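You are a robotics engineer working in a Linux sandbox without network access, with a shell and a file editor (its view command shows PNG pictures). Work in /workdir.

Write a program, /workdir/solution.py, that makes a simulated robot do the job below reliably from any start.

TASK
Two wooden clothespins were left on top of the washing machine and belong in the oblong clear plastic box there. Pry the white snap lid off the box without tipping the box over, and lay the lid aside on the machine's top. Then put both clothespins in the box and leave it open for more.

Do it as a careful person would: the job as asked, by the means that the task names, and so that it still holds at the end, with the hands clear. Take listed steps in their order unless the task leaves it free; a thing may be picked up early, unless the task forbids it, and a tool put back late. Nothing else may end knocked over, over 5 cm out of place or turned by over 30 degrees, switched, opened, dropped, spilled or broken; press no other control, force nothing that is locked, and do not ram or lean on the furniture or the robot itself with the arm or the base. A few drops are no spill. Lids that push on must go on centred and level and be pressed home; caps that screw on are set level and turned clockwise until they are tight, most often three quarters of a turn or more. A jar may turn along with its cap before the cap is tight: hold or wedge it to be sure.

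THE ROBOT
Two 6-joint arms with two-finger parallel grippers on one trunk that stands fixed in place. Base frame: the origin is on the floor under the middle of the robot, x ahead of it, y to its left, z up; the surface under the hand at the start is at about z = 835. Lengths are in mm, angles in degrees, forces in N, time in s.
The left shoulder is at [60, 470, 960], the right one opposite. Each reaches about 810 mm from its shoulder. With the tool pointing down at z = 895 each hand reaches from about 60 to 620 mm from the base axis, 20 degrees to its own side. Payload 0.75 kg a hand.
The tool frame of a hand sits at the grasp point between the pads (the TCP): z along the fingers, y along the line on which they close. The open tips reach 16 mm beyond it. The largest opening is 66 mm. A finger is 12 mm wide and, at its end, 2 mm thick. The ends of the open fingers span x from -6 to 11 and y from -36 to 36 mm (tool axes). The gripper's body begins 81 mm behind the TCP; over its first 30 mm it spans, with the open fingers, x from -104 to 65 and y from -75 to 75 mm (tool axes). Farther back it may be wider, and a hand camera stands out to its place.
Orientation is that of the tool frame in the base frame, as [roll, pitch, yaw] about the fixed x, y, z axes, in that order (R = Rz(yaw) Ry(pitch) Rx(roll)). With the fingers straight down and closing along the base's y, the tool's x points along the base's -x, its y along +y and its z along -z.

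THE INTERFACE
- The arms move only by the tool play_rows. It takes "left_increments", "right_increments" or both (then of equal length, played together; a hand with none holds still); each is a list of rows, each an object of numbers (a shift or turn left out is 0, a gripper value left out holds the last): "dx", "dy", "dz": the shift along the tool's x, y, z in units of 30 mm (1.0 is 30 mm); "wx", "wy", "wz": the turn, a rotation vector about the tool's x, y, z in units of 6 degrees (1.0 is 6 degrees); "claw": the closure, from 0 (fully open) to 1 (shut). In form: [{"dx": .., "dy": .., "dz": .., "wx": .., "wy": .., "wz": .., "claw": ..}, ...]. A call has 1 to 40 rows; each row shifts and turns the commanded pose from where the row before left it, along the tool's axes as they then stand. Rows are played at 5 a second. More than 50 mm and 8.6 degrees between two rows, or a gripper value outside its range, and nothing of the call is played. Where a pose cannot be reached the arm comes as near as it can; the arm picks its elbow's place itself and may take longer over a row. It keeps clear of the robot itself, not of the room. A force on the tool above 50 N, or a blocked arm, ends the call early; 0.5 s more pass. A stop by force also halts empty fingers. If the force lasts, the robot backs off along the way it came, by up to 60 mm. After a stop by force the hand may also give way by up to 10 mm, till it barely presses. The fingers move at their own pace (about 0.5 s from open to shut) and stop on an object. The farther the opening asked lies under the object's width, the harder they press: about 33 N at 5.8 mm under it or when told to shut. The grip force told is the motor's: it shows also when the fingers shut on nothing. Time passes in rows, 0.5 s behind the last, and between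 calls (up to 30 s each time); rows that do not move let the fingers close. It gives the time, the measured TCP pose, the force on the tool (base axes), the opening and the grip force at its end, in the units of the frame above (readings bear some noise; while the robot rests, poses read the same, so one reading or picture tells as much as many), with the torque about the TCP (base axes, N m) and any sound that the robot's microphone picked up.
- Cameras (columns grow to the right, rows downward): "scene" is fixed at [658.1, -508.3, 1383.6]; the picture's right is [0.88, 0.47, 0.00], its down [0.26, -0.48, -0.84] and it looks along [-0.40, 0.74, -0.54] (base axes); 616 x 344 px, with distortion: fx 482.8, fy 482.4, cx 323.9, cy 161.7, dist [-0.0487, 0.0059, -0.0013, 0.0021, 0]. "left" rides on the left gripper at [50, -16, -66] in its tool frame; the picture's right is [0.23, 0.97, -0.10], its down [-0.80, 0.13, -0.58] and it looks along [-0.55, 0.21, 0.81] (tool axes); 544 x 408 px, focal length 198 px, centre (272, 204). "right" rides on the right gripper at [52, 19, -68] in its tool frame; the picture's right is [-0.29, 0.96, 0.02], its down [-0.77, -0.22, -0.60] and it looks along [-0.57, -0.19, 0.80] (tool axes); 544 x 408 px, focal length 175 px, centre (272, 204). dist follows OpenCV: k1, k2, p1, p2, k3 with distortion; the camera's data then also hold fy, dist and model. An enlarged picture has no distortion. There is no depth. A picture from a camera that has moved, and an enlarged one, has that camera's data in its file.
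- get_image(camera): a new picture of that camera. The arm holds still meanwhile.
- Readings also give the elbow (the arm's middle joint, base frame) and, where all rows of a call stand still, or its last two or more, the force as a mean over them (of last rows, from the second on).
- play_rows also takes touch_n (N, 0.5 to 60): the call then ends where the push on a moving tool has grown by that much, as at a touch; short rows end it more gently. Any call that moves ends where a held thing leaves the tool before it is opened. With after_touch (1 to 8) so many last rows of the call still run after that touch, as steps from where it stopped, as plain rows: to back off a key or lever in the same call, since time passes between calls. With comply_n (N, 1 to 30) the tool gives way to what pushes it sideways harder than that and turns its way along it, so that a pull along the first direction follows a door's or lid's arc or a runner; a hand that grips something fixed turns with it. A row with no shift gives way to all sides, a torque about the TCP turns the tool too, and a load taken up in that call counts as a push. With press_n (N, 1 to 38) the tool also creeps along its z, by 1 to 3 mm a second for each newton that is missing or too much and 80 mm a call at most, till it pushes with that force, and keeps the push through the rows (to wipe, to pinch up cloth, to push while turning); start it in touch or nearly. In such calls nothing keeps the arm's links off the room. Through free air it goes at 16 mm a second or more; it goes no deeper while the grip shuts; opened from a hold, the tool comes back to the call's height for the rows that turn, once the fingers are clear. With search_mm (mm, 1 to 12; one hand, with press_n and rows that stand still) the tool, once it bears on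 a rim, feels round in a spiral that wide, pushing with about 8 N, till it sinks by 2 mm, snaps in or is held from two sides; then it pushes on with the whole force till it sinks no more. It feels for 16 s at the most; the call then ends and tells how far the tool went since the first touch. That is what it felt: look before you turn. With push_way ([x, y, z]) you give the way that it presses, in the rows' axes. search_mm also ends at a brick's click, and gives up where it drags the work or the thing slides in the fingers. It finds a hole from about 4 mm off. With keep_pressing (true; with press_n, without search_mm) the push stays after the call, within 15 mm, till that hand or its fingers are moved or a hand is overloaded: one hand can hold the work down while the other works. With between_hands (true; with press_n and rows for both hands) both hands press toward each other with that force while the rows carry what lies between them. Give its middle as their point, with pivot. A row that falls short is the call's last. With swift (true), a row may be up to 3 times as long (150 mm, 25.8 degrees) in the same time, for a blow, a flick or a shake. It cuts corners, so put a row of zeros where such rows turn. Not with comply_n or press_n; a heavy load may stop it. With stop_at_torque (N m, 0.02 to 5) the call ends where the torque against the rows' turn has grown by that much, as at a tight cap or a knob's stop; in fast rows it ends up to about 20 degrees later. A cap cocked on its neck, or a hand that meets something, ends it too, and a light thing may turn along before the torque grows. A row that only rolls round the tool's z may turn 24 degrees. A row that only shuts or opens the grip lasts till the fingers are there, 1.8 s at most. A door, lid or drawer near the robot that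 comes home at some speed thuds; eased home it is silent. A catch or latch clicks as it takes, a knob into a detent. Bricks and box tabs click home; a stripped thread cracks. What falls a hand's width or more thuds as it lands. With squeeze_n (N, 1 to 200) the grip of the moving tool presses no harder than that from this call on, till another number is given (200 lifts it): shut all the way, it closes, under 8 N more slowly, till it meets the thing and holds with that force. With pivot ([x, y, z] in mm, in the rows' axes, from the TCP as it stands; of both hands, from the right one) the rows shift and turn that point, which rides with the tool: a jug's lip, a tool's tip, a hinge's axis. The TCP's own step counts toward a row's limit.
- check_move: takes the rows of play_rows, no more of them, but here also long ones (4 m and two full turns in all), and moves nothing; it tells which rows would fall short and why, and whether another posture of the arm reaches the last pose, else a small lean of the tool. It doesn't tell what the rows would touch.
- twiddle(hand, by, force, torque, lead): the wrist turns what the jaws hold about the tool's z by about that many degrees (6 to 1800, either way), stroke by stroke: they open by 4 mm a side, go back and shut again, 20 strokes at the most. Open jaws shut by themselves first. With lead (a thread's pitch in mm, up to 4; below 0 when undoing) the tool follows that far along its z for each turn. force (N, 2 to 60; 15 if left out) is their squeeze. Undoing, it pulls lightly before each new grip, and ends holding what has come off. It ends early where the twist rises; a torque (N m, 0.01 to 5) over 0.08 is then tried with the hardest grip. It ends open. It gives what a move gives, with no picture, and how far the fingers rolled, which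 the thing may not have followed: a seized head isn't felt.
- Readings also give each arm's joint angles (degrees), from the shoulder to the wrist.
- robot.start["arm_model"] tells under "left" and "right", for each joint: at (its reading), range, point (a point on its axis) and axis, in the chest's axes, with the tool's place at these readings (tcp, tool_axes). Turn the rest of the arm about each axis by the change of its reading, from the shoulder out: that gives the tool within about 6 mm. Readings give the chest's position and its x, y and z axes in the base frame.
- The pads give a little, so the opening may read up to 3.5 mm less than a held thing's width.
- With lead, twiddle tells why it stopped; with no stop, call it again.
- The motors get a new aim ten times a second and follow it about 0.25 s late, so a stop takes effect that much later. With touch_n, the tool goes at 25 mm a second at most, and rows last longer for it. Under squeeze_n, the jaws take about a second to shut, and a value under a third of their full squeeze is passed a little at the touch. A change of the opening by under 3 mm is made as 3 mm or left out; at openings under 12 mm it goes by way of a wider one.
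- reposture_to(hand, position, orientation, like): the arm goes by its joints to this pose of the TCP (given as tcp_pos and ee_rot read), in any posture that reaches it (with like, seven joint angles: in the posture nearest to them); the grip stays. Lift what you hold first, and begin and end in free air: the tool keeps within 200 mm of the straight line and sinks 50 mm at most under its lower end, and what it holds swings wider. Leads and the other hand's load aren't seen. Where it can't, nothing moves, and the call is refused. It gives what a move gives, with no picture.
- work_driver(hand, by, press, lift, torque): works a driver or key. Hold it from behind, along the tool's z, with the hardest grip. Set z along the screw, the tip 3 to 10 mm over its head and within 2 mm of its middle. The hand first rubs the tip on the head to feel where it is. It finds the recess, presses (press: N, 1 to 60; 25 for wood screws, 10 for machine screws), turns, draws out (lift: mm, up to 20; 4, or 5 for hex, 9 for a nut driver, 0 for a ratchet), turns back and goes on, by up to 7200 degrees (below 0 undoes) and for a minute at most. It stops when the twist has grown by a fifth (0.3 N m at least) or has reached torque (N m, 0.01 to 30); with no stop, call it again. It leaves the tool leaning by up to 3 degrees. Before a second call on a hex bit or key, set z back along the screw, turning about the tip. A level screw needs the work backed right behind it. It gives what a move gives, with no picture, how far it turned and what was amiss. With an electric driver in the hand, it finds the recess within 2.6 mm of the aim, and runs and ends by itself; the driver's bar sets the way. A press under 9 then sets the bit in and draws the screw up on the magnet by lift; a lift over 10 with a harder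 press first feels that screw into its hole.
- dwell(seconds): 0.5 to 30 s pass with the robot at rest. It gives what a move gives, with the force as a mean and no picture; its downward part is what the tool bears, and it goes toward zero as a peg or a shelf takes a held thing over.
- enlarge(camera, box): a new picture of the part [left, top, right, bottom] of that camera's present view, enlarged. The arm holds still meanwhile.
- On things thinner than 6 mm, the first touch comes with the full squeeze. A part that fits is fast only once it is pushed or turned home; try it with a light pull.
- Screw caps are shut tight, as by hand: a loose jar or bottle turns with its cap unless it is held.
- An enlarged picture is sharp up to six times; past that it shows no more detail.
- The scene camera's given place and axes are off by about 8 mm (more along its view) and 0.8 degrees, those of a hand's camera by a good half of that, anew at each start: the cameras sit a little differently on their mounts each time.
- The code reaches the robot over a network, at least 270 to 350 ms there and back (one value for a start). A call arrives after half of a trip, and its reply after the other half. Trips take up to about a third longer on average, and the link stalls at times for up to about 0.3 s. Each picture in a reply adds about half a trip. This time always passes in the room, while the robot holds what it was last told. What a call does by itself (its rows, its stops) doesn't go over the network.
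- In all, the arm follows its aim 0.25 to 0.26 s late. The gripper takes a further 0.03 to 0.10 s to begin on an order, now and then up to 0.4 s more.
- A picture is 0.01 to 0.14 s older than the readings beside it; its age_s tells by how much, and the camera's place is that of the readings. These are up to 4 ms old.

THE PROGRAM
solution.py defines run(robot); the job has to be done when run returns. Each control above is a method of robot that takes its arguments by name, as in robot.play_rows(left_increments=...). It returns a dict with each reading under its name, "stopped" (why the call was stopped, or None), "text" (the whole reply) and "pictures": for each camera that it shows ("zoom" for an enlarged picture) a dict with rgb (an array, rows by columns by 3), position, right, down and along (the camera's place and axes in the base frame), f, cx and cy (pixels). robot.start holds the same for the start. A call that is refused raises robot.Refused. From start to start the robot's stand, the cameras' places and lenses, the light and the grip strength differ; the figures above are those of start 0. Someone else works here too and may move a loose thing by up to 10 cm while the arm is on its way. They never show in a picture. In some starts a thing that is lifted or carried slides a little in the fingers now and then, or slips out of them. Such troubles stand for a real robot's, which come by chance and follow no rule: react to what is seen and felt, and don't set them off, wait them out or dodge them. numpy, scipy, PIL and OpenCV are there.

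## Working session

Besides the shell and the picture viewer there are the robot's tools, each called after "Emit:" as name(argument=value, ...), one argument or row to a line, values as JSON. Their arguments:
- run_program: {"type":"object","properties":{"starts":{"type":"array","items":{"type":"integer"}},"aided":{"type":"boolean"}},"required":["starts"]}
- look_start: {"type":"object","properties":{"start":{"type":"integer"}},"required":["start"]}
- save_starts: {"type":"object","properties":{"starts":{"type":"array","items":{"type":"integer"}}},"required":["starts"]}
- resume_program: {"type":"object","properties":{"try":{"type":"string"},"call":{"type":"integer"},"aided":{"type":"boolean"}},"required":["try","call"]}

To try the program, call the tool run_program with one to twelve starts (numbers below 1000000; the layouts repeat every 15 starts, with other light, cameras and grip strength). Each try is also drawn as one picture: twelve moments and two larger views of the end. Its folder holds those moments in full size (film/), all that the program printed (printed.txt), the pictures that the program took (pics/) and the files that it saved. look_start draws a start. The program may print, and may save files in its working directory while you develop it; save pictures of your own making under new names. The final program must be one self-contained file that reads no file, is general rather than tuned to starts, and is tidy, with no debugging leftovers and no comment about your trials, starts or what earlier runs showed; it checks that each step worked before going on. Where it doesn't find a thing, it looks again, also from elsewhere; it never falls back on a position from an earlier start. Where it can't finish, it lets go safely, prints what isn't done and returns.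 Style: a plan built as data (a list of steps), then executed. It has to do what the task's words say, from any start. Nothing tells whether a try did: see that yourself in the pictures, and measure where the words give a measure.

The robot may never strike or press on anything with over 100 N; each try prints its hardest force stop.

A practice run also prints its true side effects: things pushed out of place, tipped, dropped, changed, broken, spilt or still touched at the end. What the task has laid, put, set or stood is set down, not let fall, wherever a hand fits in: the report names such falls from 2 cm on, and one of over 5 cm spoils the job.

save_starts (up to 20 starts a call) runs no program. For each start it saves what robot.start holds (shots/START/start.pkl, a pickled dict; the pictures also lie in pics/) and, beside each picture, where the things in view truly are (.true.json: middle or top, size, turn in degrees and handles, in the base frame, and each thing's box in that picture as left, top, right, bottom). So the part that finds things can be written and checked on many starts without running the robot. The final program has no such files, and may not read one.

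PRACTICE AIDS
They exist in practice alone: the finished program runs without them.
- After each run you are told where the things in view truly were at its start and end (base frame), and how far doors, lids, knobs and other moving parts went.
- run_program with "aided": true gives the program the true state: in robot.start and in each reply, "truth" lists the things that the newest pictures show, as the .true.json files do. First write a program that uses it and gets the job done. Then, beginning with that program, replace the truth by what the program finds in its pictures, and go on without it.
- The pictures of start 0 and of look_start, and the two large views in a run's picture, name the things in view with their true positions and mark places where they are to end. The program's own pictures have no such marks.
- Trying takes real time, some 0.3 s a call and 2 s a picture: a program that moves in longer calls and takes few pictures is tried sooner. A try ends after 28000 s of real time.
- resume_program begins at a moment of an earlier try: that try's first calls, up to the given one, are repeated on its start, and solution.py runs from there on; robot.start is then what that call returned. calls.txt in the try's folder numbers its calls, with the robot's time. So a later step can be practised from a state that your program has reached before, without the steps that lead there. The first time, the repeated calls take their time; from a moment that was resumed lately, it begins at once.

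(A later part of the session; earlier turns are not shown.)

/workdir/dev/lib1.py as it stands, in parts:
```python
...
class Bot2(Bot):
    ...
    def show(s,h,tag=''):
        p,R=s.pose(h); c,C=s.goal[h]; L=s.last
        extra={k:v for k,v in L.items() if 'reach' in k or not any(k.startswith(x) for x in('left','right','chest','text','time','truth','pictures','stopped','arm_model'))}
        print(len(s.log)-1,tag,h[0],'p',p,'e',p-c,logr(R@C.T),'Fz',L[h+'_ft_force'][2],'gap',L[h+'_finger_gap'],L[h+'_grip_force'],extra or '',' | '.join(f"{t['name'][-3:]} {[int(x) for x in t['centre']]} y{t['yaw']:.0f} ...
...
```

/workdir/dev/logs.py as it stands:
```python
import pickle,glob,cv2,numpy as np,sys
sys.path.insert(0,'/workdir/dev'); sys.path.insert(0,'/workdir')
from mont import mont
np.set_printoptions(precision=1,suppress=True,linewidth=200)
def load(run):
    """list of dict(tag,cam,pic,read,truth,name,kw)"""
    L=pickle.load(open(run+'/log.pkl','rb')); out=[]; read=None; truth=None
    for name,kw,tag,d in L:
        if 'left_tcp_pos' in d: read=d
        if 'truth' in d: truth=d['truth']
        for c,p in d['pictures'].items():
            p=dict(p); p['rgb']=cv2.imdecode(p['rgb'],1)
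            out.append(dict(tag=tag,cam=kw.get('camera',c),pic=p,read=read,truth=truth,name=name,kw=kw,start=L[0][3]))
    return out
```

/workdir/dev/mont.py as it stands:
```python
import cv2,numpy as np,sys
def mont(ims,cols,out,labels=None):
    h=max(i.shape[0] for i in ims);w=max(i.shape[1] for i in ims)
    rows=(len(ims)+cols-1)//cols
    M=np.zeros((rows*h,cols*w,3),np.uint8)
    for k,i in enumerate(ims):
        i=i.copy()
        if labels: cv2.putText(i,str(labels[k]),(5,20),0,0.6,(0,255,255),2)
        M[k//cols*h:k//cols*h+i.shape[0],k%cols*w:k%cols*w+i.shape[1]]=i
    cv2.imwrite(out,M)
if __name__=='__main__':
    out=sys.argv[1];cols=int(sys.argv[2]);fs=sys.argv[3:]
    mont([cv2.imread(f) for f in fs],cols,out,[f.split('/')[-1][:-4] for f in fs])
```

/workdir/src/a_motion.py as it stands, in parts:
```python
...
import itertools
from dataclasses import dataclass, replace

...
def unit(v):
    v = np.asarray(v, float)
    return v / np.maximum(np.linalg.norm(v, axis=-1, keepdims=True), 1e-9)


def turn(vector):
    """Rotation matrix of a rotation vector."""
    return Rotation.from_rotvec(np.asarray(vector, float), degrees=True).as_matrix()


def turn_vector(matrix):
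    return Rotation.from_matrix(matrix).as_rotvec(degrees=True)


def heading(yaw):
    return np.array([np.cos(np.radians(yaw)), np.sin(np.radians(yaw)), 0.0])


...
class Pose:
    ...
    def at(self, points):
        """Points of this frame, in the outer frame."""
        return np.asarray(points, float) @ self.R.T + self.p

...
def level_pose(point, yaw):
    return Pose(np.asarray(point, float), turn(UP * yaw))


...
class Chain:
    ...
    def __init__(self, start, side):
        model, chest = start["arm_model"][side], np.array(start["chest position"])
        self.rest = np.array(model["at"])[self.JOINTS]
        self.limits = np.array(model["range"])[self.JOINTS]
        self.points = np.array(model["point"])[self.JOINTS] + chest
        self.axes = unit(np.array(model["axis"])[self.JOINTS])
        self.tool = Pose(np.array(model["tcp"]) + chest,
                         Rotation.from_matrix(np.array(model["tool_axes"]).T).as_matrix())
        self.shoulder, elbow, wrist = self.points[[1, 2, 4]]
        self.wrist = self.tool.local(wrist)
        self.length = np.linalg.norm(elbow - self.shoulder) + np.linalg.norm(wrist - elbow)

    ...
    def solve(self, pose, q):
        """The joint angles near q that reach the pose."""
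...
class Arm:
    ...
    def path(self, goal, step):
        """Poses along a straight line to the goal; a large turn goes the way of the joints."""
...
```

View /workdir/dev/m1.png

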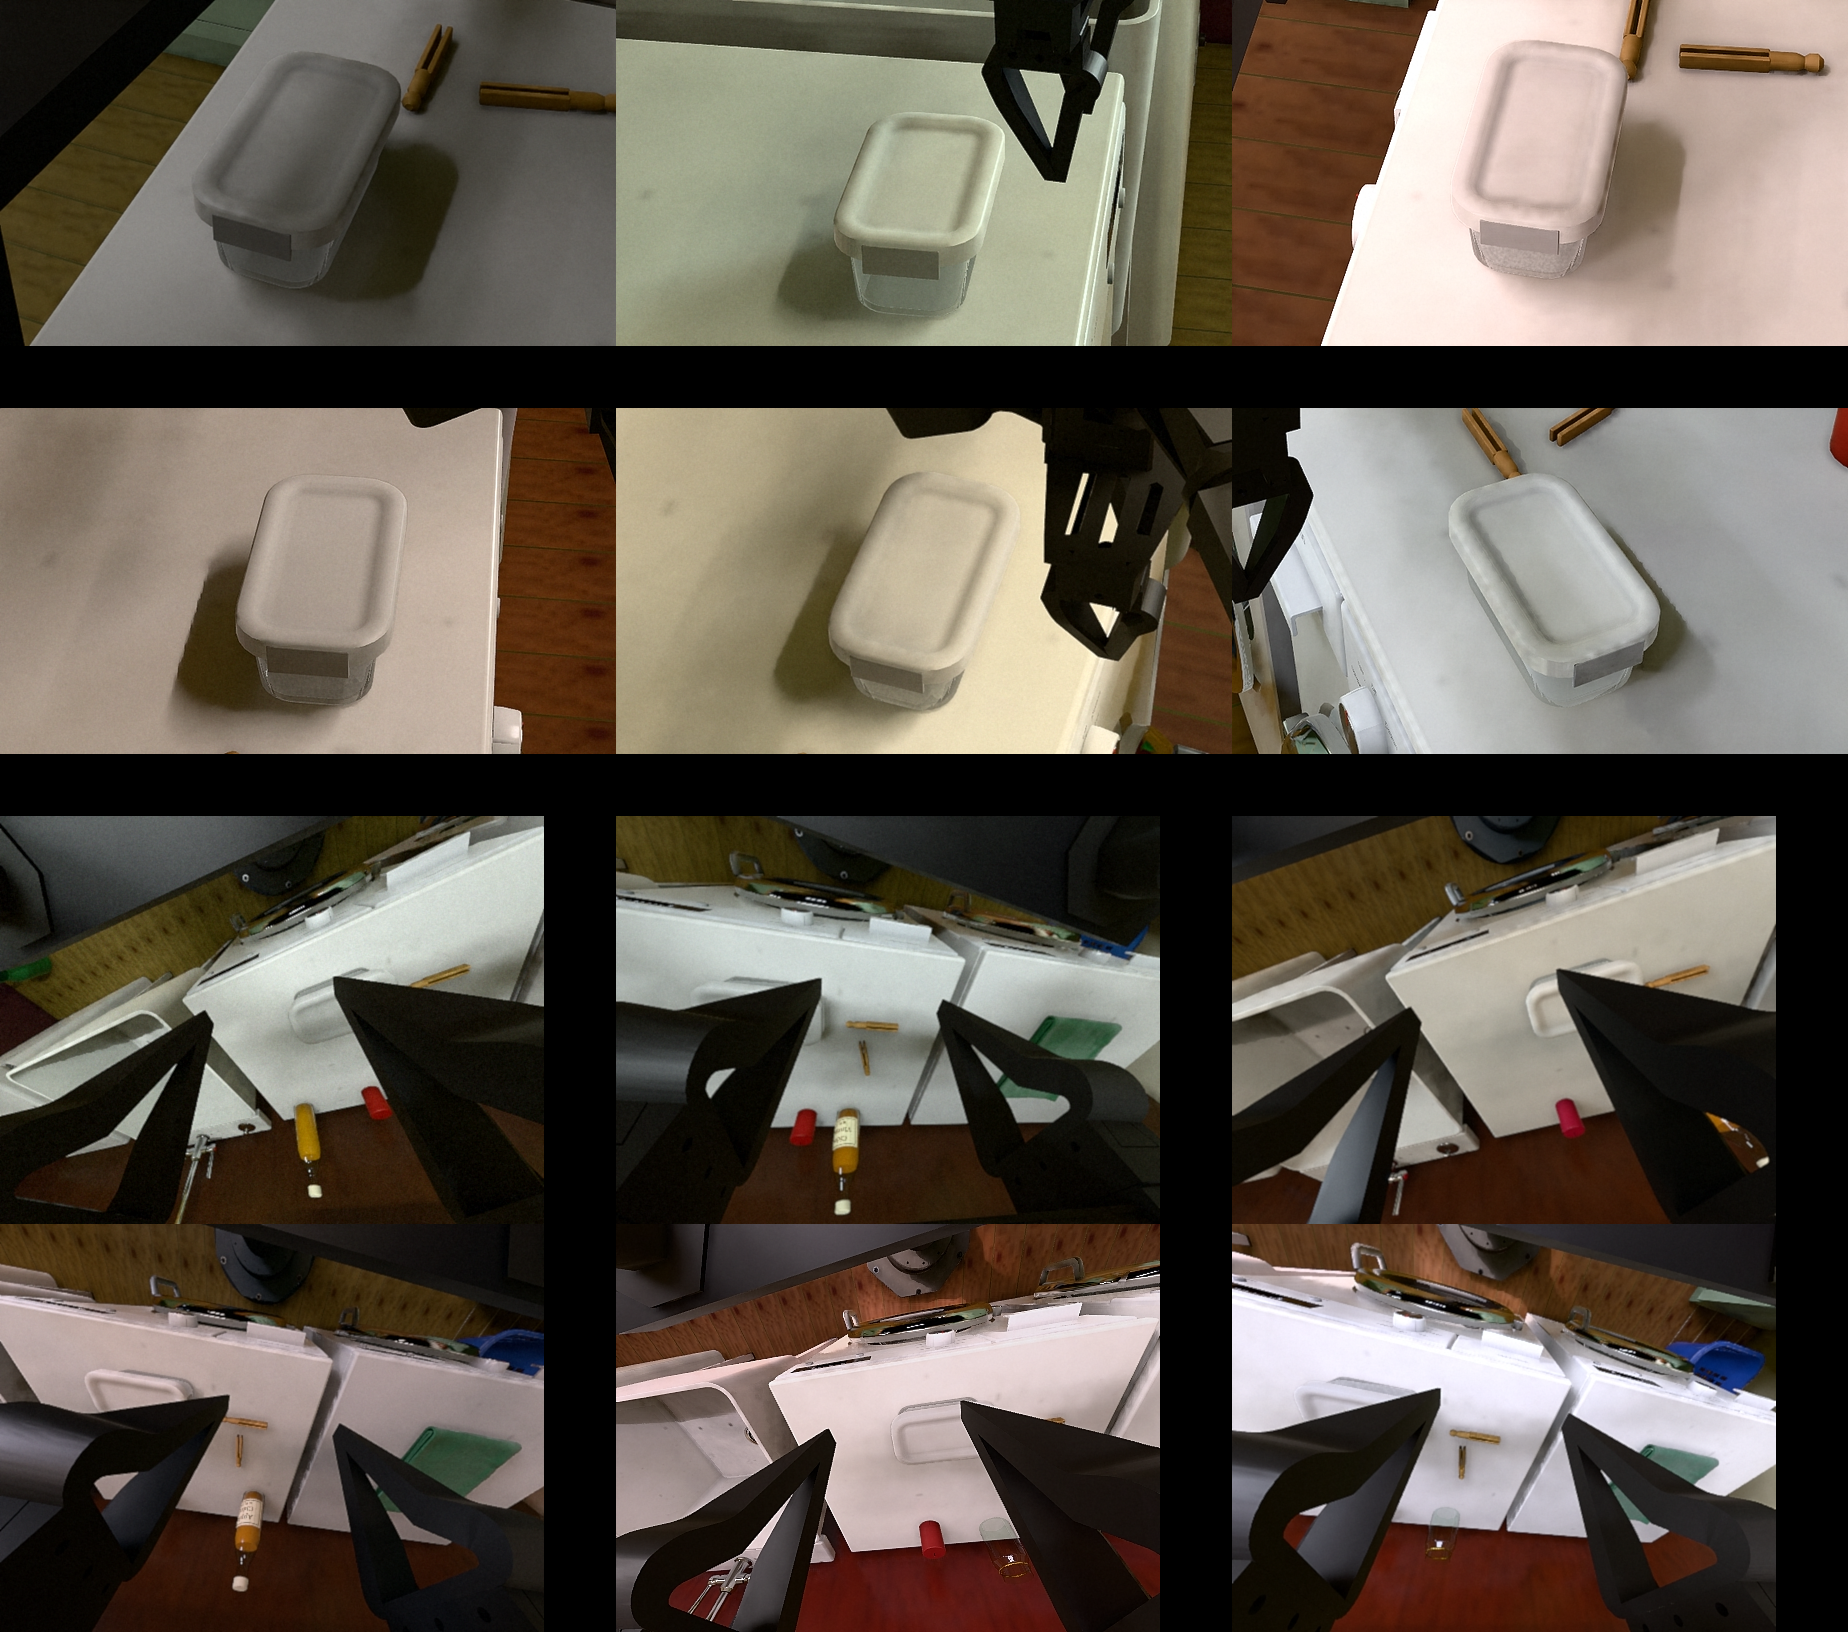

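```bash
cd /workdir && cat > src/b_vision.py <<'EOF'


# ---------------------------------------------------------------- pictures

class View:
    """An undistorted picture and the camera that took it."""
    DIRECTIONS = 16

    def __init__(self, picture):
        self.rgb = np.asarray(picture["rgb"], np.float32)
        self.size = np.array(self.rgb.shape[1::-1])
        self.camera = Pose(np.array(picture["position"], float),
                           np.column_stack([picture[axis] for axis in ("right", "down", "along")]))
        self.focal = picture["f"]
        self.centre = np.array([picture["cx"], picture["cy"]]) - 0.5

    def pixels(self, points):
        local = self.camera.local(points)
        return local[..., :2] / np.maximum(local[..., 2:], 1.0) * self.focal + self.centre

    def rays(self, pixels):
        flat = (np.asarray(pixels, float) - self.centre) / self.focal
        return unit(np.concatenate([flat, np.ones_like(flat[..., :1])], -1)) @ self.camera.R.T

    def on_level(self, pixels, height):
        """The points at that height which the pixels show."""
        rays = self.rays(pixels)
        return self.camera.p + rays * (height - self.camera.p[2]) / np.minimum(rays[..., 2:], -1e-3)

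    def shows(self, pixels, margin=3):
        return np.all((pixels >= margin) & (pixels < self.size - margin), axis=-1)

    def scale_at(self, point):
        """Pixels per mm."""
        return self.focal / max(self.camera.local(point)[2], 1.0)

    @cached_property
    def slopes(self):
        """The slope of the brightness along columns and rows, in units of the picture's grain."""
        light = np.log(cv2.GaussianBlur(self.rgb.mean(2), (0, 0), 1.0) + 25)
        slopes = np.stack(np.gradient(light)[::-1], -1)
        grain = np.median(np.linalg.norm(slopes, axis=-1)[light > np.median(light)])
        return slopes / (2 * grain + 0.002)

    @cached_property
    def edge_maps(self):
        """For each direction, 0 to 1: whether the picture gets brighter that way within 2 pixels."""
        steep = np.linalg.norm(self.slopes, axis=-1)
        clear = steep ** 2 / (steep ** 2 + 1.5)
        maps = []
        for yaw in np.arange(self.DIRECTIONS) * 360 / self.DIRECTIONS:
            facing = np.maximum(self.slopes @ heading(yaw)[:2].astype(np.float32), 0) / (steep + 1e-6)
            maps.append(cv2.dilate(clear * facing ** 16, np.ones((5, 5), np.uint8))[::2, ::2])
        maps = np.array(maps)
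        return np.maximum(maps - cv2.blur(maps.mean(0), (5, 5)), 0)


# ---------------------------------------------------------------- fitting shapes to edges

@dataclass(frozen=True)
class Part:
    """A convex part of a shape, given by points on it. A shape lists its parts front to back."""
    points: np.ndarray
    weight: float = 1.0
    dark: bool = False                  # darker than what surrounds it
    opaque: bool = True
    facing: np.ndarray = None           # a face that is seen only from this side


@dataclass(frozen=True)
class Doubt:
    """How far a pose may be from a guess."""
    level: float
    height: float
    yaw: float
    tilt: float

    @property
    def sizes(self):
        return np.array([self.level, self.level, self.height, self.tilt, self.tilt, self.yaw])


@dataclass(frozen=True)
class Outline:
    points: np.ndarray                  # in the base frame
    pixels: np.ndarray
    normals: np.ndarray                 # outward, in the picture
    weights: np.ndarray
    dark: np.ndarray
    seen: float                         # the share of it that lies in the picture


def outline(view, shape, pose, spacing=5.0):
    """Points along the edges that a shape at that pose shows in the view."""
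    eye, covers, columns = pose.local(view.camera.p), [], []
    for part in shape:
        if part.facing is not None and unit(eye - part.points.mean(0)) @ part.facing < 0.15:
            continue
        points = pose.at(part.points)
        hull = cv2.convexHull(view.pixels(points).astype(np.float32), returnPoints=False)[:, 0]
        points = points[np.r_[hull, hull[0]]]
        corners = view.pixels(points)
        sides = np.diff(corners, axis=0)
        outward = unit(sides[:, ::-1] * (1, -1))
        way = np.r_[0, np.cumsum(np.minimum(np.linalg.norm(sides, axis=1), 600))]
        marks = np.arange(spacing / 2, way[-1], spacing)
        samples = np.column_stack([np.interp(marks, way, axis) for axis in points.T])
        pixels = view.pixels(samples)
        keep = np.ones(len(marks), bool)
        for normals, offsets in covers:
            keep &= (pixels @ normals.T - offsets).max(1) > 2
        if part.opaque:
            covers.append((outward, (outward * corners[:-1]).sum(1)))
        columns.append((samples[keep], pixels[keep], outward[np.searchsorted(way, marks) - 1][keep],
                        np.full(keep.sum(), part.weight), np.full(keep.sum(), part.dark)))
    columns = [np.concatenate(column) for column in zip(*columns)]
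    inside = view.shows(columns[1]) & (columns[3] > 0)
    return Outline(*(column[inside] for column in columns), inside.sum() / max((columns[3] > 0).sum(), 1))


def edges_near(view, line, reach):
    """For each point of an outline: how far out the nearest edge lies, and how clear it is."""
    steps = np.arange(-reach - 0.5, reach + 0.6, 0.5)
    along = line.normals[:, ::-1] * (1, -1)
    places = line.pixels[:, None] + line.normals[:, None] * steps[:, None]
    slopes = sum(cv2.remap(view.slopes, (places + along[:, None] * aside).astype(np.float32), None,
                           cv2.INTER_LINEAR) for aside in (-2, 0, 2)) / 3
    rise = np.einsum("nkc,nc->nk", slopes, line.normals)
    rise = np.where(line.dark[:, None], np.maximum(rise, 0), np.abs(rise))
    square = (rise / (np.linalg.norm(slopes, axis=-1) + 1e-6))[:, 1:-1] ** 8
    before, peak, after = rise[:, :-2], rise[:, 1:-1], rise[:, 2:]
    clear = peak ** 2 / (peak ** 2 + 1) * square * (peak >= before) * (peak > after)
    offsets = steps[1:-1] + 0.25 * (after - before) / np.maximum(2 * peak - before - after, 1e-6)
    best = np.arange(len(clear)), np.argmax(clear * (1 - 0.5 * (steps[1:-1] / reach) ** 2), axis=1)
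    return np.clip(offsets[best], -reach, reach), clear[best]


def nudged(pose, change):
    return Pose(pose.p + change[:3], turn(change[3:]) @ pose.R)


def refine(view, shape, pose, guess, doubt, reaches=(8, 6, 5, 4, 3, 3, 2, 2)):
    """Draw the outline onto the edges near it. Gives the pose and the share of it that has edges."""
    for reach in reaches:
        line = outline(view, shape, pose)
        if len(line.points) < 10:
            return pose, 0.0
        offsets, clear = edges_near(view, line, reach)
        local = view.camera.local(line.points)
        slant = np.einsum("nc,nc->n", line.normals, local[:, :2] / local[:, 2:])
        shifts = np.c_[line.normals, -slant] * view.focal / local[:, 2:] @ view.camera.R.T
        jacobian = np.c_[shifts, np.radians(np.cross(line.points - pose.p, shifts))]
        strayed = np.r_[pose.p - guess.p, turn_vector(pose.R @ guess.R.T)]
        hold, change = 6 / doubt.sizes ** 2, np.zeros(6)
        for _ in range(3):
            trust = line.weights * clear / (1 + ((offsets - jacobian @ change) / (0.4 * reach)) ** 2) ** 2
            change = np.linalg.solve(jacobian.T * trust @ jacobian + np.diag(hold),
                                     jacobian.T * trust @ offsets - hold * strayed)
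        pose = nudged(pose, change)
    match = clear * np.exp(-((offsets - jacobian @ change) / 1.5) ** 2)
    return pose, float(np.average(match, weights=line.weights))


def slide(view, shape, pose, distance):
    """Slide the outline over the picture by up to that many mm. Gives the best match and its shift."""
    line = outline(view, shape, pose, spacing=8.0)
    if len(line.points) < 10:
        return 0.0, np.zeros(2)
    maps, count = view.edge_maps, View.DIRECTIONS
    reach = int(min(distance * view.scale_at(pose.p) / 2, 60)) + 1
    ways = np.round(np.arctan2(line.normals[:, 1], line.normals[:, 0]) / (2 * np.pi) * count).astype(int)
    total = np.zeros((2 * reach + 1, 2 * reach + 1), np.float32)
    for (x, y), way, weight, dark in zip(np.round(line.pixels / 2).astype(int) - reach, ways,
                                         line.weights, line.dark):
        window = maps[:, max(y, 0):y + len(total), max(x, 0):x + len(total)]
        match = window[way] if dark else np.maximum(window[way], window[way - count // 2])
        total[max(-y, 0):, max(-x, 0):][:match.shape[0], :match.shape[1]] += weight * match
    _, best, _, place = cv2.minMaxLoc(cv2.blur(total, (3, 3)))
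    return best / line.weights.sum() * np.sqrt(line.seen), (np.array(place) - reach) * 2.0


def locate(view, shape, guess, doubt, tries=80, finalists=8):
    """The pose near the guess at which the shape fits the picture best, and how well (0 to 1)."""
    draws = np.random.default_rng(0).uniform(-1, 1, (tries, 6)) * doubt.sizes
    draws[0] = 0.0
    found = []
    for draw in draws:
        pose = nudged(guess, draw)
        match, shift = slide(view, shape, pose, min(doubt.level, 60))
        ray = view.rays(view.pixels(pose.p) + shift)
        ease = ray / doubt.sizes[:3] ** 2
        found.append((match, Pose(view.camera.p + ray * ((pose.p - view.camera.p) @ ease) / (ray @ ease), pose.R)))
    found.sort(key=lambda one: -one[0])
    fits = [refine(view, shape, pose, guess, doubt) for _, pose in found[:finalists]]
    pose, _ = max(fits, key=lambda fit: fit[1] * np.sqrt(outline(view, shape, fit[0]).seen))
    return refine(view, shape, pose, guess, doubt, reaches=(3, 2, 2))
EOF
sed -i 's/^from dataclasses import dataclass, replace/from dataclasses import dataclass, replace\nfrom functools import cached_property/' src/a_motion.py
cat > dev/v0.py <<'EOF'
import sys; sys.path.insert(0,'/workdir/dev')
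from logs import *
import time,json
for _f in('a_motion','b_vision'): exec(open(f'/workdir/src/{_f}.py').read())
def ring(length,width,radius,height):
    angles=np.radians(np.add.outer([0,90,180,270],np.linspace(0,90,6)))
    corners=np.array([[1,1],[-1,1],[-1,-1],[1,-1]])*(length/2-radius,width/2-radius)
    xy=corners[:,None]+radius*np.stack([np.cos(angles),np.sin(angles)],-1)
    return np.c_[xy.reshape(-1,2),np.full(24,height)]
def draw(view,shape,pose,im=None,col=(0,0,255),s=1):
    if im is None: im=cv2.resize(view.rgb[:,:,::-1].astype(np.uint8),None,fx=s,fy=s,interpolation=cv2.INTER_CUBIC)
    l=outline(view,shape,pose)
    for p in l.pixels: cv2.circle(im,tuple(np.round(((p+.5)*s-.5)*16).astype(int)),12,col,-1,cv2.LINE_AA,4)
    return im
def thing(T,name,k=0): return [t for t in T if t['name']==name and 'centre' in t][k]
def true_box(T):
    lid=thing(T,'lid'); b=thing(T,'food box'); s=(lid['size'][0]+b['size'][0]+lid['size'][1]+b['size'][1])/(162+155+93+86)
    c=(np.array(lid['centre'])+b['centre'])/2; c[2]=np.mean([b['foot_top_z'][0],b['centre'][2]-29*s,b['foot_top_z'][1]-58*s])
    return level_pose(c,b['yaw']),s
def readpose(read,side): return Pose(np.array(read[side+'_tcp_pos'],float),Rotation.from_euler('xyz',read[side+'_ee_rot'],degrees=True).as_matrix())
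EOF
cat > dev/v1.py <<'EOF'
exec(open('/workdir/dev/v0.py').read())
P0=dict(tu=81,tw=24.5,t0=42,t1=61,L=160,W=93,r=24,z0=49,z1=60,d2=1.5,z2=63,d3=5,z3=65,bL=136,bW=67,br=16,bd=3,bz=3,uL=144,uW=75,ur=18)
def closed(P,s=1):
    g=type('g',(),P)
    tabs=[Part(s*np.array([[e*g.tu,y,z] for y in(-g.tw,g.tw) for z in(g.t0,g.t1)]),2.0,True,True,np.array([e,0,0.])) for e in(1,-1)]
    lid=np.vstack([ring(g.L,g.W,g.r,g.z0),ring(g.L,g.W,g.r,g.z1),ring(g.L-2*g.d2,g.W-2*g.d2,g.r-g.d2,g.z2),ring(g.L-2*g.d3,g.W-2*g.d3,g.r-g.d3,g.z3)])
    body=np.vstack([ring(g.bL-2*g.bd,g.bW-2*g.bd,g.br-g.bd,0),ring(g.bL,g.bW,g.br,g.bz),ring(g.uL,g.uW,g.ur,52)])
    return tabs+[Part(s*lid),Part(s*body)]
if __name__=='__main__':
  ims=[];lab=[];fits=[]
  for k in range(6):
    for e in load(f'runs/013_start{k}'):
        if e['tag'] not in('far','near','scene'): continue
        v=View(e['pic']); g,s=true_box(e['truth']); t=time.time(); sh=closed(P0,s)
        p,m=locate(v,sh,g,Doubt(25,25,8,5))
        print(k,e['tag'],e['cam'],round(m,2),p.p-g.p,turn_vector(p.R@g.R.T),round(time.time()-t,2))
        fits.append((k,e,p.p,p.R,s))
        if k<4: ims.append(draw(v,sh,p)); lab.append(f"{k} {m:.2f}")
  mont(ims,5,'dev/m1.png',lab); pickle.dump(fits,open('dev/fits.pkl','wb'))
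EOF
python dev/v1.py
```

```text
0 scene scene 0.57 [-2.5 -2.7  9.8] [ 1.4 -1.9  0.4] 0.24
0 far left 0.54 [  4.9 -14.  -10.3] [-0.6 -2.1 -2.3] 0.21
0 far right 0.48 [-12.2  -4.5  -6.3] [-1.2 -1.   4.1] 0.2
0 near left 0.52 [ 1.5 -5.7 -5.3] [ 0.6 -2.7 -1.6] 0.25
0 near right 0.4 [-10.5   3.1 -11.5] [-2.5 -1.6  0.8] 0.22
1 scene scene 0.59 [ -0.8   9.3 -21. ] [ 1.2  1.6 -0.3] 0.22
1 far left 0.62 [-7.2 -3.3  0.2] [-0.5  3.9 -0.1] 0.2
1 far right 0.5 [-19.2   2.8 -13.5] [1.9 2.2 3.9] 0.23
1 near left 0.55 [-1.3 -5.3 -0.3] [-0.9  0.9 -0.2] 0.22
1 near right 0.5 [-13.8   0.6  -9.3] [ 1.5  1.4 -0.5] 0.25
2 scene scene 0.58 [-0.7  3.6 13.3] [-0.3  0.1  1. ] 0.22
2 far left 0.57 [-4.3 -6.6 -1.6] [-0.9  2.2 -0.1] 0.21
2 far right 0.58 [-17.1   9.3  -6.2] [3.4 1.2 4.4] 0.21
2 near left 0.44 [-0.4 -5.2  1.7] [-0.1 -0.1 -0.2] 0.24
2 near right 0.45 [-10.7   6.   -6.9] [0.5 0.8 0.4] 0.23
3 scene scene 0.59 [-10.   -3.2  -3.2] [-1.   0.2 -0.6] 0.22
3 far left 0.56 [-10.9   6.4  -8.6] [ 2.2  0.2 -0.2] 0.21
3 far right 0.48 [-7.5 -0.3 -1.8] [ 0.4  2.7 -0.6] 0.22
3 near left 0.53 [-13.6   9.6  -3.2] [ 1.9  0.1 -0.2] 0.23
3 near right 0.57 [ 3.7 10.2  4.7] [ 4.6  2.2 -4.2] 0.24
4 scene scene 0.51 [-4.4 13.   9.4] [-0.2  2.  -0.5] 0.23
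4 far left 0.55 [-4.1 -6.2 -1. ] [-0.9  2.5  0.4] 0.21
4 far right 0.5 [ -6.6 -16.6  -2.7] [ 3.  -0.2  0.9] 0.22
4 near left 0.51 [  0.5 -13.6  -4.6] [-2.3  3.9  0.5] 0.24
4 near right 0.56 [ -2.   -0.7 -11.8] [ 0.9 -0.8  0.5] 0.23
5 scene scene 0.66 [ -4.5 -18.8  17.2] [0.  1.  0.3] 0.22
5 far left 0.57 [ 4.   2.8 -6.3] [-0.3 -0.6  1.6] 0.21
5 far right 0.5 [13.8 -4.2  7.5] [ 0.4 -1.3 -3.1] 0.2
5 near left 0.48 [ 1.3  1.8 -7. ] [ 1.2 -0.4  1.3] 0.24
5 near right 0.58 [ 4.7 -8.1  9.3] [ 1.7 -1.   2.7] 0.22
```

View /workdir/dev/m1.png

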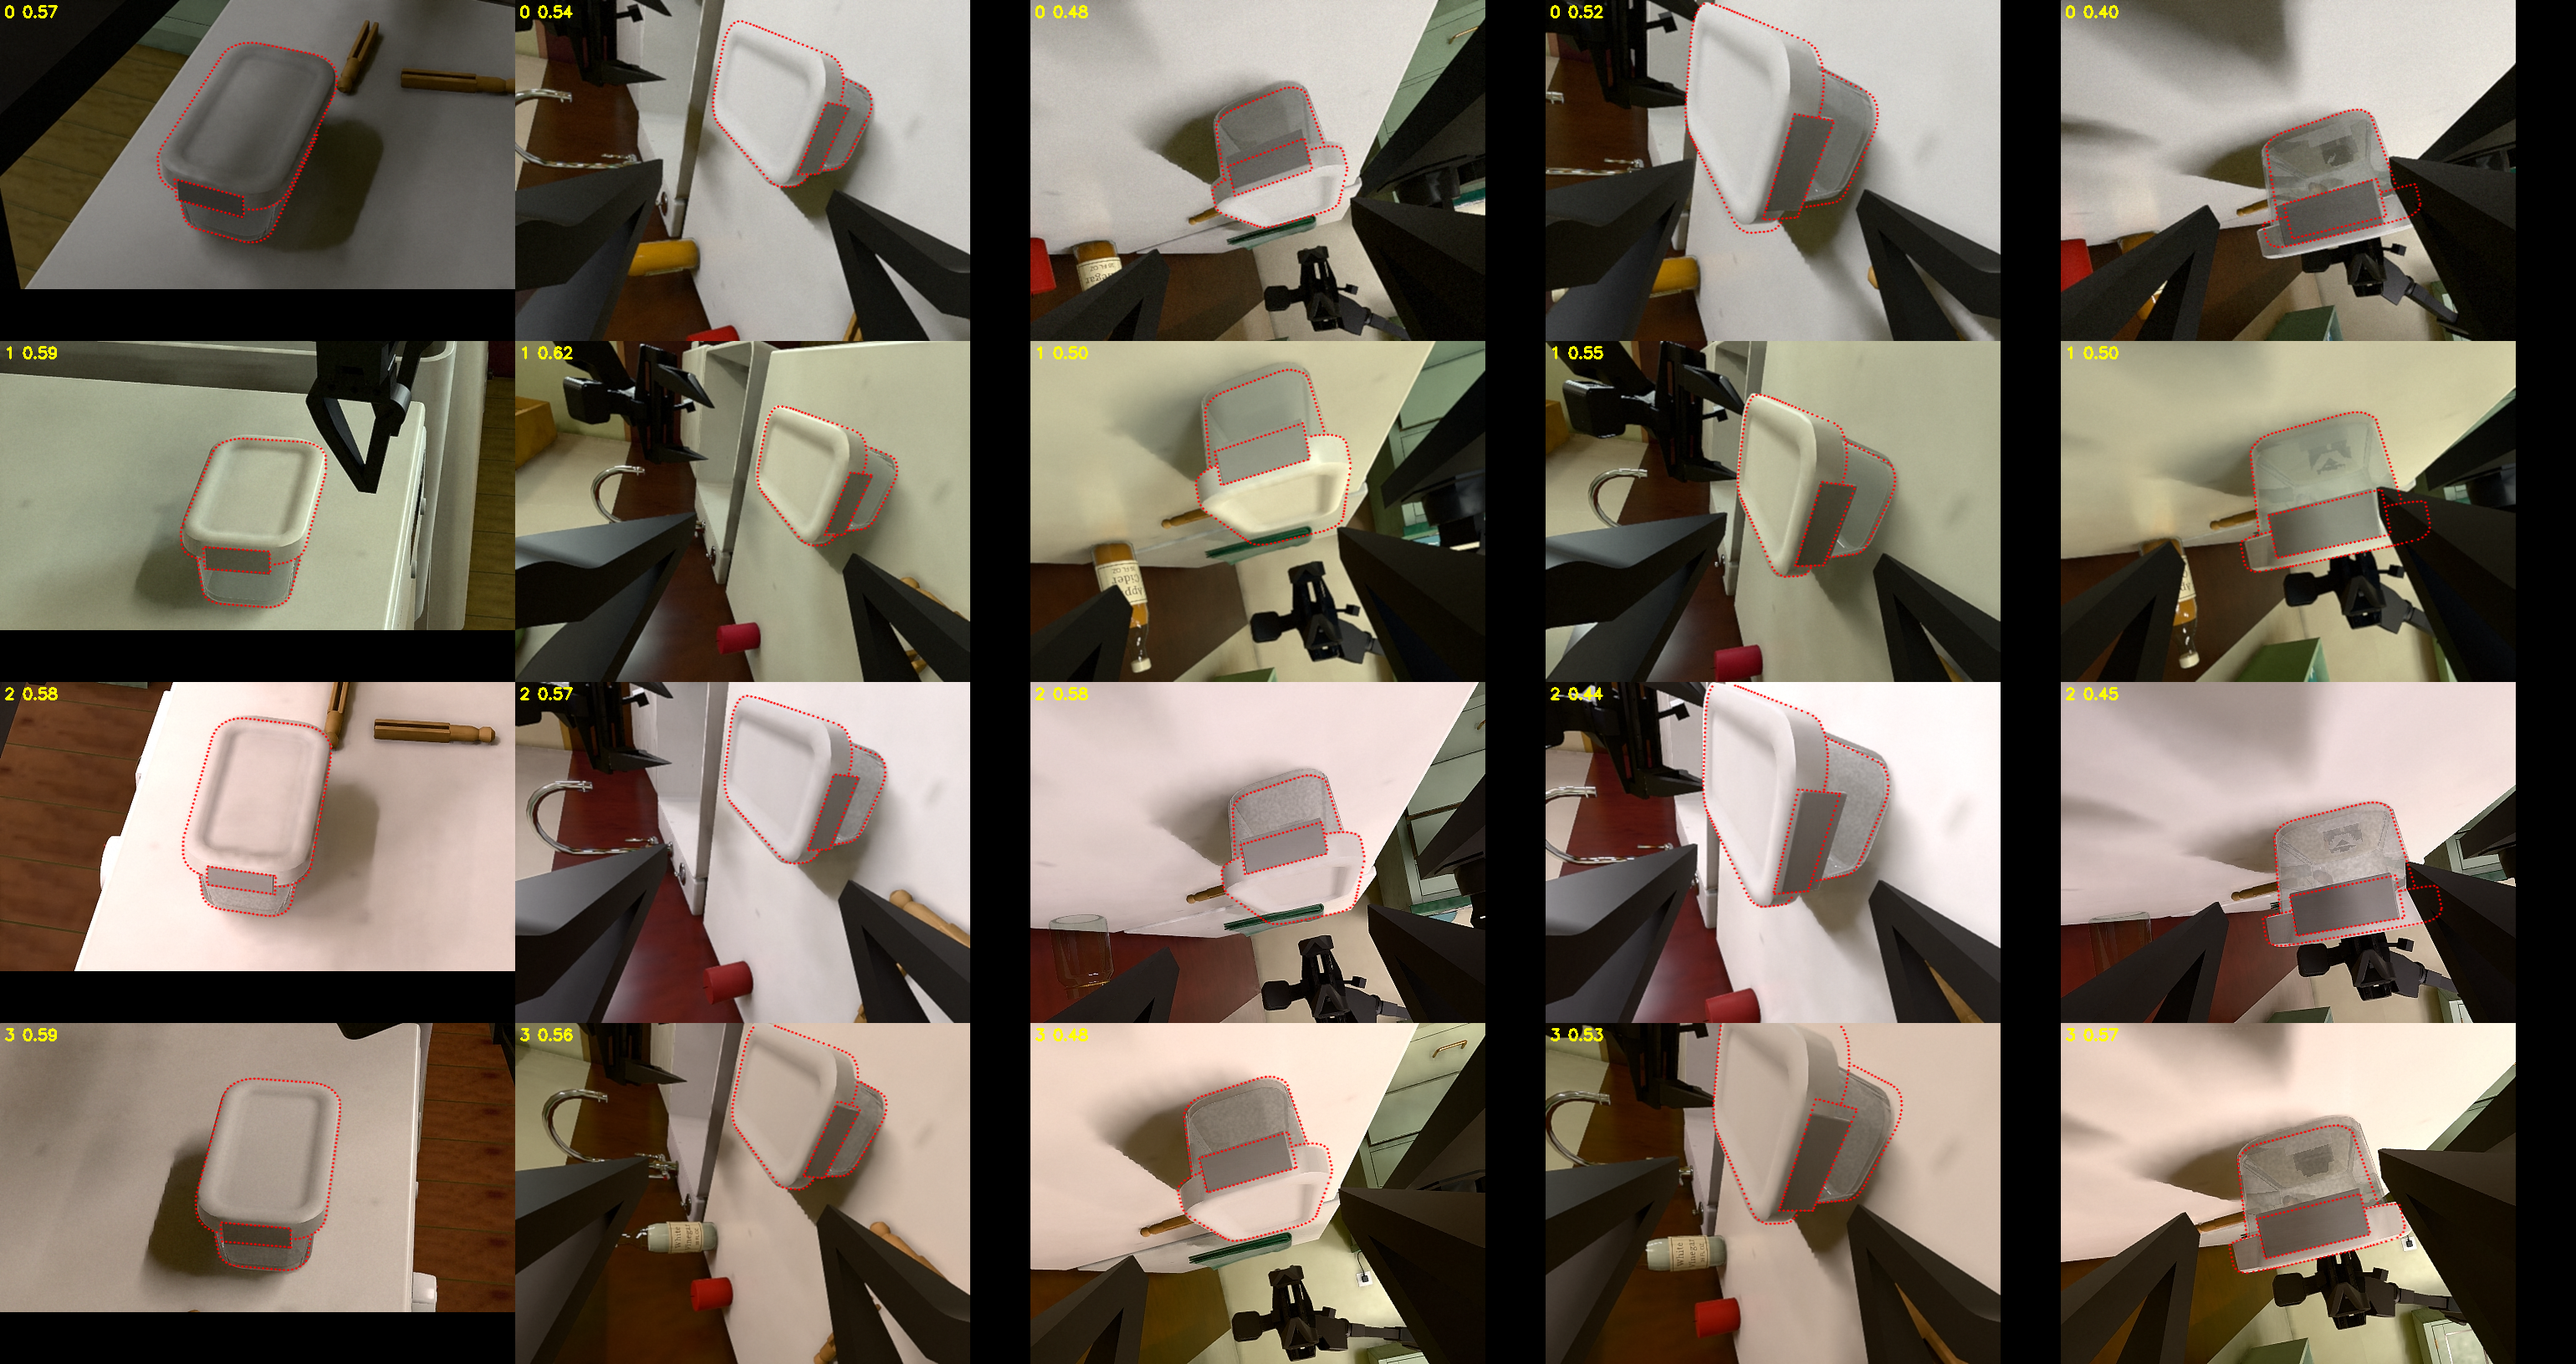

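```bash
cd /workdir && cat > dev/ba.py <<'EOF'
from scipy.sparse import lil_matrix
def targets(v,sh,pose,reach):
    # tag parts by tiny weight offsets
    sh2=[replace(p,weight=p.weight+(k+1)*1e-6 if p.weight>0 else 0) for k,p in enumerate(sh)]
    l=outline(v,sh2,pose); o,c=edges_near(v,l,reach); ids=np.round((l.weights-np.round(l.weights,3))*1e6).astype(int)-1
    k=c>0.3
    return (l.pixels+l.normals*o[:,None])[k],ids[k],np.sqrt(c*l.weights)[k]
def sdist(v,part,pose,px):
    c=v.pixels(pose.at(part.points)); h=cv2.convexHull(c.astype(np.float32),returnPoints=False)[:,0]; c=c[np.r_[h,h[0]]]
    n=unit(np.diff(c,axis=0)[:,::-1]*(1,-1)); return (px@n.T-(n*c[:-1]).sum(1)).max(1)
def bundle(items,shapef,P,free,reaches,doubt,pw=0.3):
    """items: [view,pose,guess,scale]"""
    P=dict(P); P00=dict(P)
    for reach in reaches:
        T=[targets(v,shapef(P,s),p,reach) for v,p,g,s in items]; nf=len(free)
        def res(x):
            Q=dict(P); Q.update(zip(free,x[:nf])); out=[]
            for i,((v,p,g,s),(px,ids,w)) in enumerate(zip(items,T)):
                q=nudged(p,x[nf+6*i:nf+6*i+6]); sh=shapef(Q,s); r=np.zeros(len(px))
                for k in set(ids): r[ids==k]=sdist(v,sh[k],q,px[ids==k])
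                c=0.35*reach; r=np.sign(r)*c*np.sqrt(np.log1p((r/c)**2))
                out+= [r*w,np.r_[q.p-g.p,turn_vector(q.R@g.R.T)]/doubt.sizes*3]
            return np.concatenate(out+[pw*(x[:nf]-[P00[k] for k in free])])
        x0=np.r_[[P[k] for k in free],np.zeros(6*len(items))]; S=lil_matrix((len(res(x0)),len(x0)),dtype=int); S[:,:nf]=1; r0=0
        for i,t in enumerate(T): S[r0:r0+len(t[0])+6,nf+6*i:nf+6*i+6]=1; r0+=len(t[0])+6
        from scipy.optimize._numdiff import approx_derivative,group_columns
        x=x0; G=group_columns(S)
        for it in range(4):
            J=approx_derivative(res,x,method='2-point',abs_step=1e-2,sparsity=(S,G)); H=(J.T@J).toarray()
            x=x-0.8*np.linalg.solve(H+1e-3*np.diag(np.diag(H)),J.T@res(x))
        P.update(zip(free,map(float,x[:nf])))
        for i,it in enumerate(items): it[1]=nudged(it[1],x[nf+6*i:nf+6*i+6])
        print(reach,round(float(np.sqrt(np.mean(res(x)**2))),3),{k:round(P[k],1) for k in free})
    return P
EOF
cat > dev/v2.py <<'EOF'
__name__='x'
exec(open('/workdir/dev/v1.py').read()); exec(open('/workdir/dev/ba.py').read())
F=pickle.load(open('dev/fits.pkl','rb'))
items=[[View(e['pic']),Pose(p,R),true_box(e['truth'])[0],s] for k,e,p,R,s in F]
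D=Doubt(25,25,8,5); P=P0
for rnd in range(2):
    P=bundle(items,closed,P,[k for k in P0 if k not in('W',)],(7,6,5,4,3),D)
    for it in items: it[1],m=locate(it[0],closed(P,it[3]),it[2],D); print(round(m,2),end=' ')
ims=[]
print()
for (k,e,*_),(v,p,g,s) in zip(F,items):
    print(k,e['tag'],e['cam'],p.p-g.p,turn_vector(p.R@g.R.T))
    if k in(0,3,5) and e['tag']!='scene': ims.append(draw(v,closed(P,s),p,s=1.5)[:480,220:])
mont(ims,4,'dev/m1.png'); print(P)
EOF
time python dev/v2.py
```

```text
7 1.665 {'tu': 82.3, 'tw': 24.0, 't0': 40.9, 't1': 61.2, 'L': 162.9, 'r': 26.7, 'z0': 49.4, 'z1': 59.0, 'd2': 0.4, 'z2': 62.4, 'd3': 5.9, 'z3': 65.4, 'bL': 138.3, 'bW': 68.5, 'br': 18.3, 'bd': 3.7, 'bz': 3.5, 'uL': 146.9, 'uW': 75.4, 'ur': 16.9}
6 1.147 {'tu': 82.2, 'tw': 23.8, 't0': 40.9, 't1': 61.4, 'L': 162.6, 'r': 26.7, 'z0': 49.6, 'z1': 58.9, 'd2': 0.3, 'z2': 62.4, 'd3': 6.7, 'z3': 65.6, 'bL': 139.8, 'bW': 69.1, 'br': 19.3, 'bd': 4.4, 'bz': 3.9, 'uL': 144.4, 'uW': 76.1, 'ur': 15.6}
5 0.969 {'tu': 82.1, 'tw': 23.7, 't0': 40.8, 't1': 61.4, 'L': 162.7, 'r': 27.1, 'z0': 49.5, 'z1': 60.7, 'd2': 0.3, 'z2': 62.4, 'd3': 6.6, 'z3': 65.5, 'bL': 140.2, 'bW': 69.4, 'br': 20.0, 'bd': 4.2, 'bz': 3.7, 'uL': 143.7, 'uW': 76.9, 'ur': 16.2}
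4 0.785 {'tu': 82.0, 'tw': 23.6, 't0': 40.9, 't1': 61.3, 'L': 163.1, 'r': 27.7, 'z0': 49.6, 'z1': 62.2, 'd2': 2.3, 'z2': 63.7, 'd3': 6.4, 'z3': 65.5, 'bL': 140.6, 'bW': 69.4, 'br': 20.5, 'bd': 4.2, 'bz': 3.9, 'uL': 143.9, 'uW': 78.3, 'ur': 18.8}
3 0.691 {'tu': 81.7, 'tw': 23.6, 't0': 40.6, 't1': 61.1, 'L': 162.9, 'r': 28.1, 'z0': 49.5, 'z1': 61.8, 'd2': 3.8, 'z2': 64.3, 'd3': 8.9, 'z3': 65.5, 'bL': 140.5, 'bW': 69.4, 'br': 20.9, 'bd': 3.9, 'bz': 3.7, 'uL': 144.1, 'uW': 78.7, 'ur': 19.6}
0.75 0.61 0.61 0.73 0.73 0.79 0.77 0.64 0.74 0.31 0.76 0.75 0.81 0.62 0.63 0.77 0.74 0.78 0.79 0.79 0.66 0.68 0.79 0.66 0.41 0.78 0.77 0.74 0.72 0.79 7 1.111 {'tu': 82.1, 'tw': 23.7, 't0': 40.5, 't1': 61.1, 'L': 163.4, 'r': 27.9, 'z0': 49.5, 'z1': 62.3, 'd2': 2.7, 'z2': 64.1, 'd3': 15.7, 'z3': 65.9, 'bL': 142.0, 'bW': 69.6, 'br': 21.2, 'bd': 3.8, 'bz': 4.0, 'uL': 144.8, 'uW': 78.9, 'ur': 21.5}
6 1.007 {'tu': 82.2, 'tw': 23.6, 't0': 40.2, 't1': 60.8, 'L': 163.5, 'r': 27.7, 'z0': 49.2, 'z1': 62.1, 'd2': 2.2, 'z2': 63.6, 'd3': 16.9, 'z3': 65.7, 'bL': 142.5, 'bW': 69.7, 'br': 21.2, 'bd': 3.5, 'bz': 3.8, 'uL': 144.6, 'uW': 79.2, 'ur': 21.0}
5 0.846 {'tu': 82.1, 'tw': 23.6, 't0': 40.0, 't1': 60.6, 'L': 163.5, 'r': 27.9, 'z0': 49.0, 'z1': 61.8, 'd2': 2.1, 'z2': 63.0, 'd3': 14.8, 'z3': 65.3, 'bL': 142.7, 'bW': 69.8, 'br': 21.6, 'bd': 3.4, 'bz': 3.6, 'uL': 144.9, 'uW': 78.9, 'ur': 20.6}
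4 0.721 {'tu': 81.9, 'tw': 23.6, 't0': 39.8, 't1': 60.3, 'L': 163.4, 'r': 28.1, 'z0': 48.8, 'z1': 61.6, 'd2': 2.2, 'z2': 62.9, 'd3': 15.4, 'z3': 65.1, 'bL': 142.5, 'bW': 69.7, 'br': 21.7, 'bd': 3.3, 'bz': 3.5, 'uL': 144.8, 'uW': 78.8, 'ur': 20.2}
3 0.605 {'tu': 81.8, 'tw': 23.6, 't0': 39.7, 't1': 60.2, 'L': 163.3, 'r': 28.3, 'z0': 48.7, 'z1': 61.4, 'd2': 2.4, 'z2': 62.8, 'd3': 14.2, 'z3': 64.7, 'bL': 142.5, 'bW': 69.7, 'br': 21.9, 'bd': 3.2, 'bz': 3.5, 'uL': 144.7, 'uW': 78.7, 'ur': 20.0}
0.76 0.59 0.56 0.75 0.72 0.8 0.79 0.65 0.71 0.31 0.77 0.75 0.81 0.62 0.74 0.77 0.74 0.8 0.79 0.82 0.65 0.68 0.8 0.54 0.47 0.79 0.77 0.74 0.75 0.77 
0 scene scene [-7.4  6.3  1.8] [ 1.4 -0.8  0.3]
0 far left [  4.6 -10.3  -2.5] [-1.6 -3.2 -1.5]
0 far right [-6.7 -8.4 -5.6] [ 0.2 -2.1 -1.1]
0 near left [  2.6 -13.3  -6.8] [-0.4 -2.9 -1.8]
0 near right [-11.1  -6.2  -3.5] [ 0.3 -0.8  3.4]
1 scene scene [ -0.   10.4 -17.1] [0.6 0.1 0.1]
1 far left [-5.5 -4.1  3.5] [-1.3  2.   0.5]
1 far right [-17.8  -3.1 -18.8] [-2.9  1.6  3. ]
1 near left [-1.4 -5.1  2.5] [-1.6  1.7  1. ]
1 near right [-18.4   6.7  -2.7] [3.4 1.  4.5]
2 scene scene [-0.2  7.4 12.4] [ 0.2 -0.1  0.5]
2 far left [-4.7 -6.4 -0.9] [-0.5  2.1  0.2]
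2 far right [-16.3   1.9 -11.5] [-1.4  1.2  3.5]
2 near left [-2.5 -3.4  4.7] [-0.   2.4  0.6]
2 near right [-14.5   6.6  -6.1] [0.5 0.6 4. ]
3 scene scene [-10.3  -0.8  -1.1] [-0.3  0.3  0.1]
3 far left [-10.9   4.7  -4.3] [ 0.6  0.5 -0.8]
3 far right [-8.2  2.7 -1. ] [0.8 3.1 0.8]
3 near left [-10.1   1.8  -4.6] [ 1.   0.5 -0.8]
3 near right [-4.7  3.6  0. ] [0.9 2.8 0.7]
4 scene scene [-1.7  5.1  1. ] [-0.3  0.4 -0.3]
4 far left [ -5.5 -10.   -1.3] [-1.4  3.7  0.7]
4 far right [  1.3  -2.7 -16. ] [-1.7 -0.4 -0.7]
4 near left [  1.7 -12.8  -3.2] [-2.   3.5  1.2]
4 near right [ -1.7  -4.8 -16.4] [-5.6 -0.7 -0.5]
5 scene scene [ 0.7 -8.7  6. ] [0.2 0.1 0.3]
5 far left [ 3.8  3.1 -5.4] [-0.  -0.7  2.1]
5 far right [ 9.8 -7.1 15.1] [ 3.7 -0.8 -0.8]
5 near left [ 1.   3.3 -6.4] [ 0.2 -0.7  2.1]
5 near right [ 9.4 -8.5 13.2] [ 4.1 -0.9 -1.2]
{'tu': 81.84906849660551, 'tw': 23.566097518420886, 't0': 39.732745170824415, 't1': 60.19535628885749, 'L': 163.32700722238366, 'W': 93, 'r': 28.329744195027562, 'z0': 48.68544188512207, 'z1': 61.367453289396465, 'd2': 2.372016515957369, 'z2': 62.788443046784174, 'd3': 14.194852071478785, 'z3': 64.69160384396906, 'bL': 142.54938139394338, 'bW': 69.71402245880931, 'br': 21.85283074663487, 'bd': 3.230049433486629, 'bz': 3.4991656856700564, 'uL': 144.66306531043617, 'uW': 78.65298431886342, 'ur': 20.00139984908959}
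real	0m29.106s
user	0m28.942s
sys	0m0.347s
```

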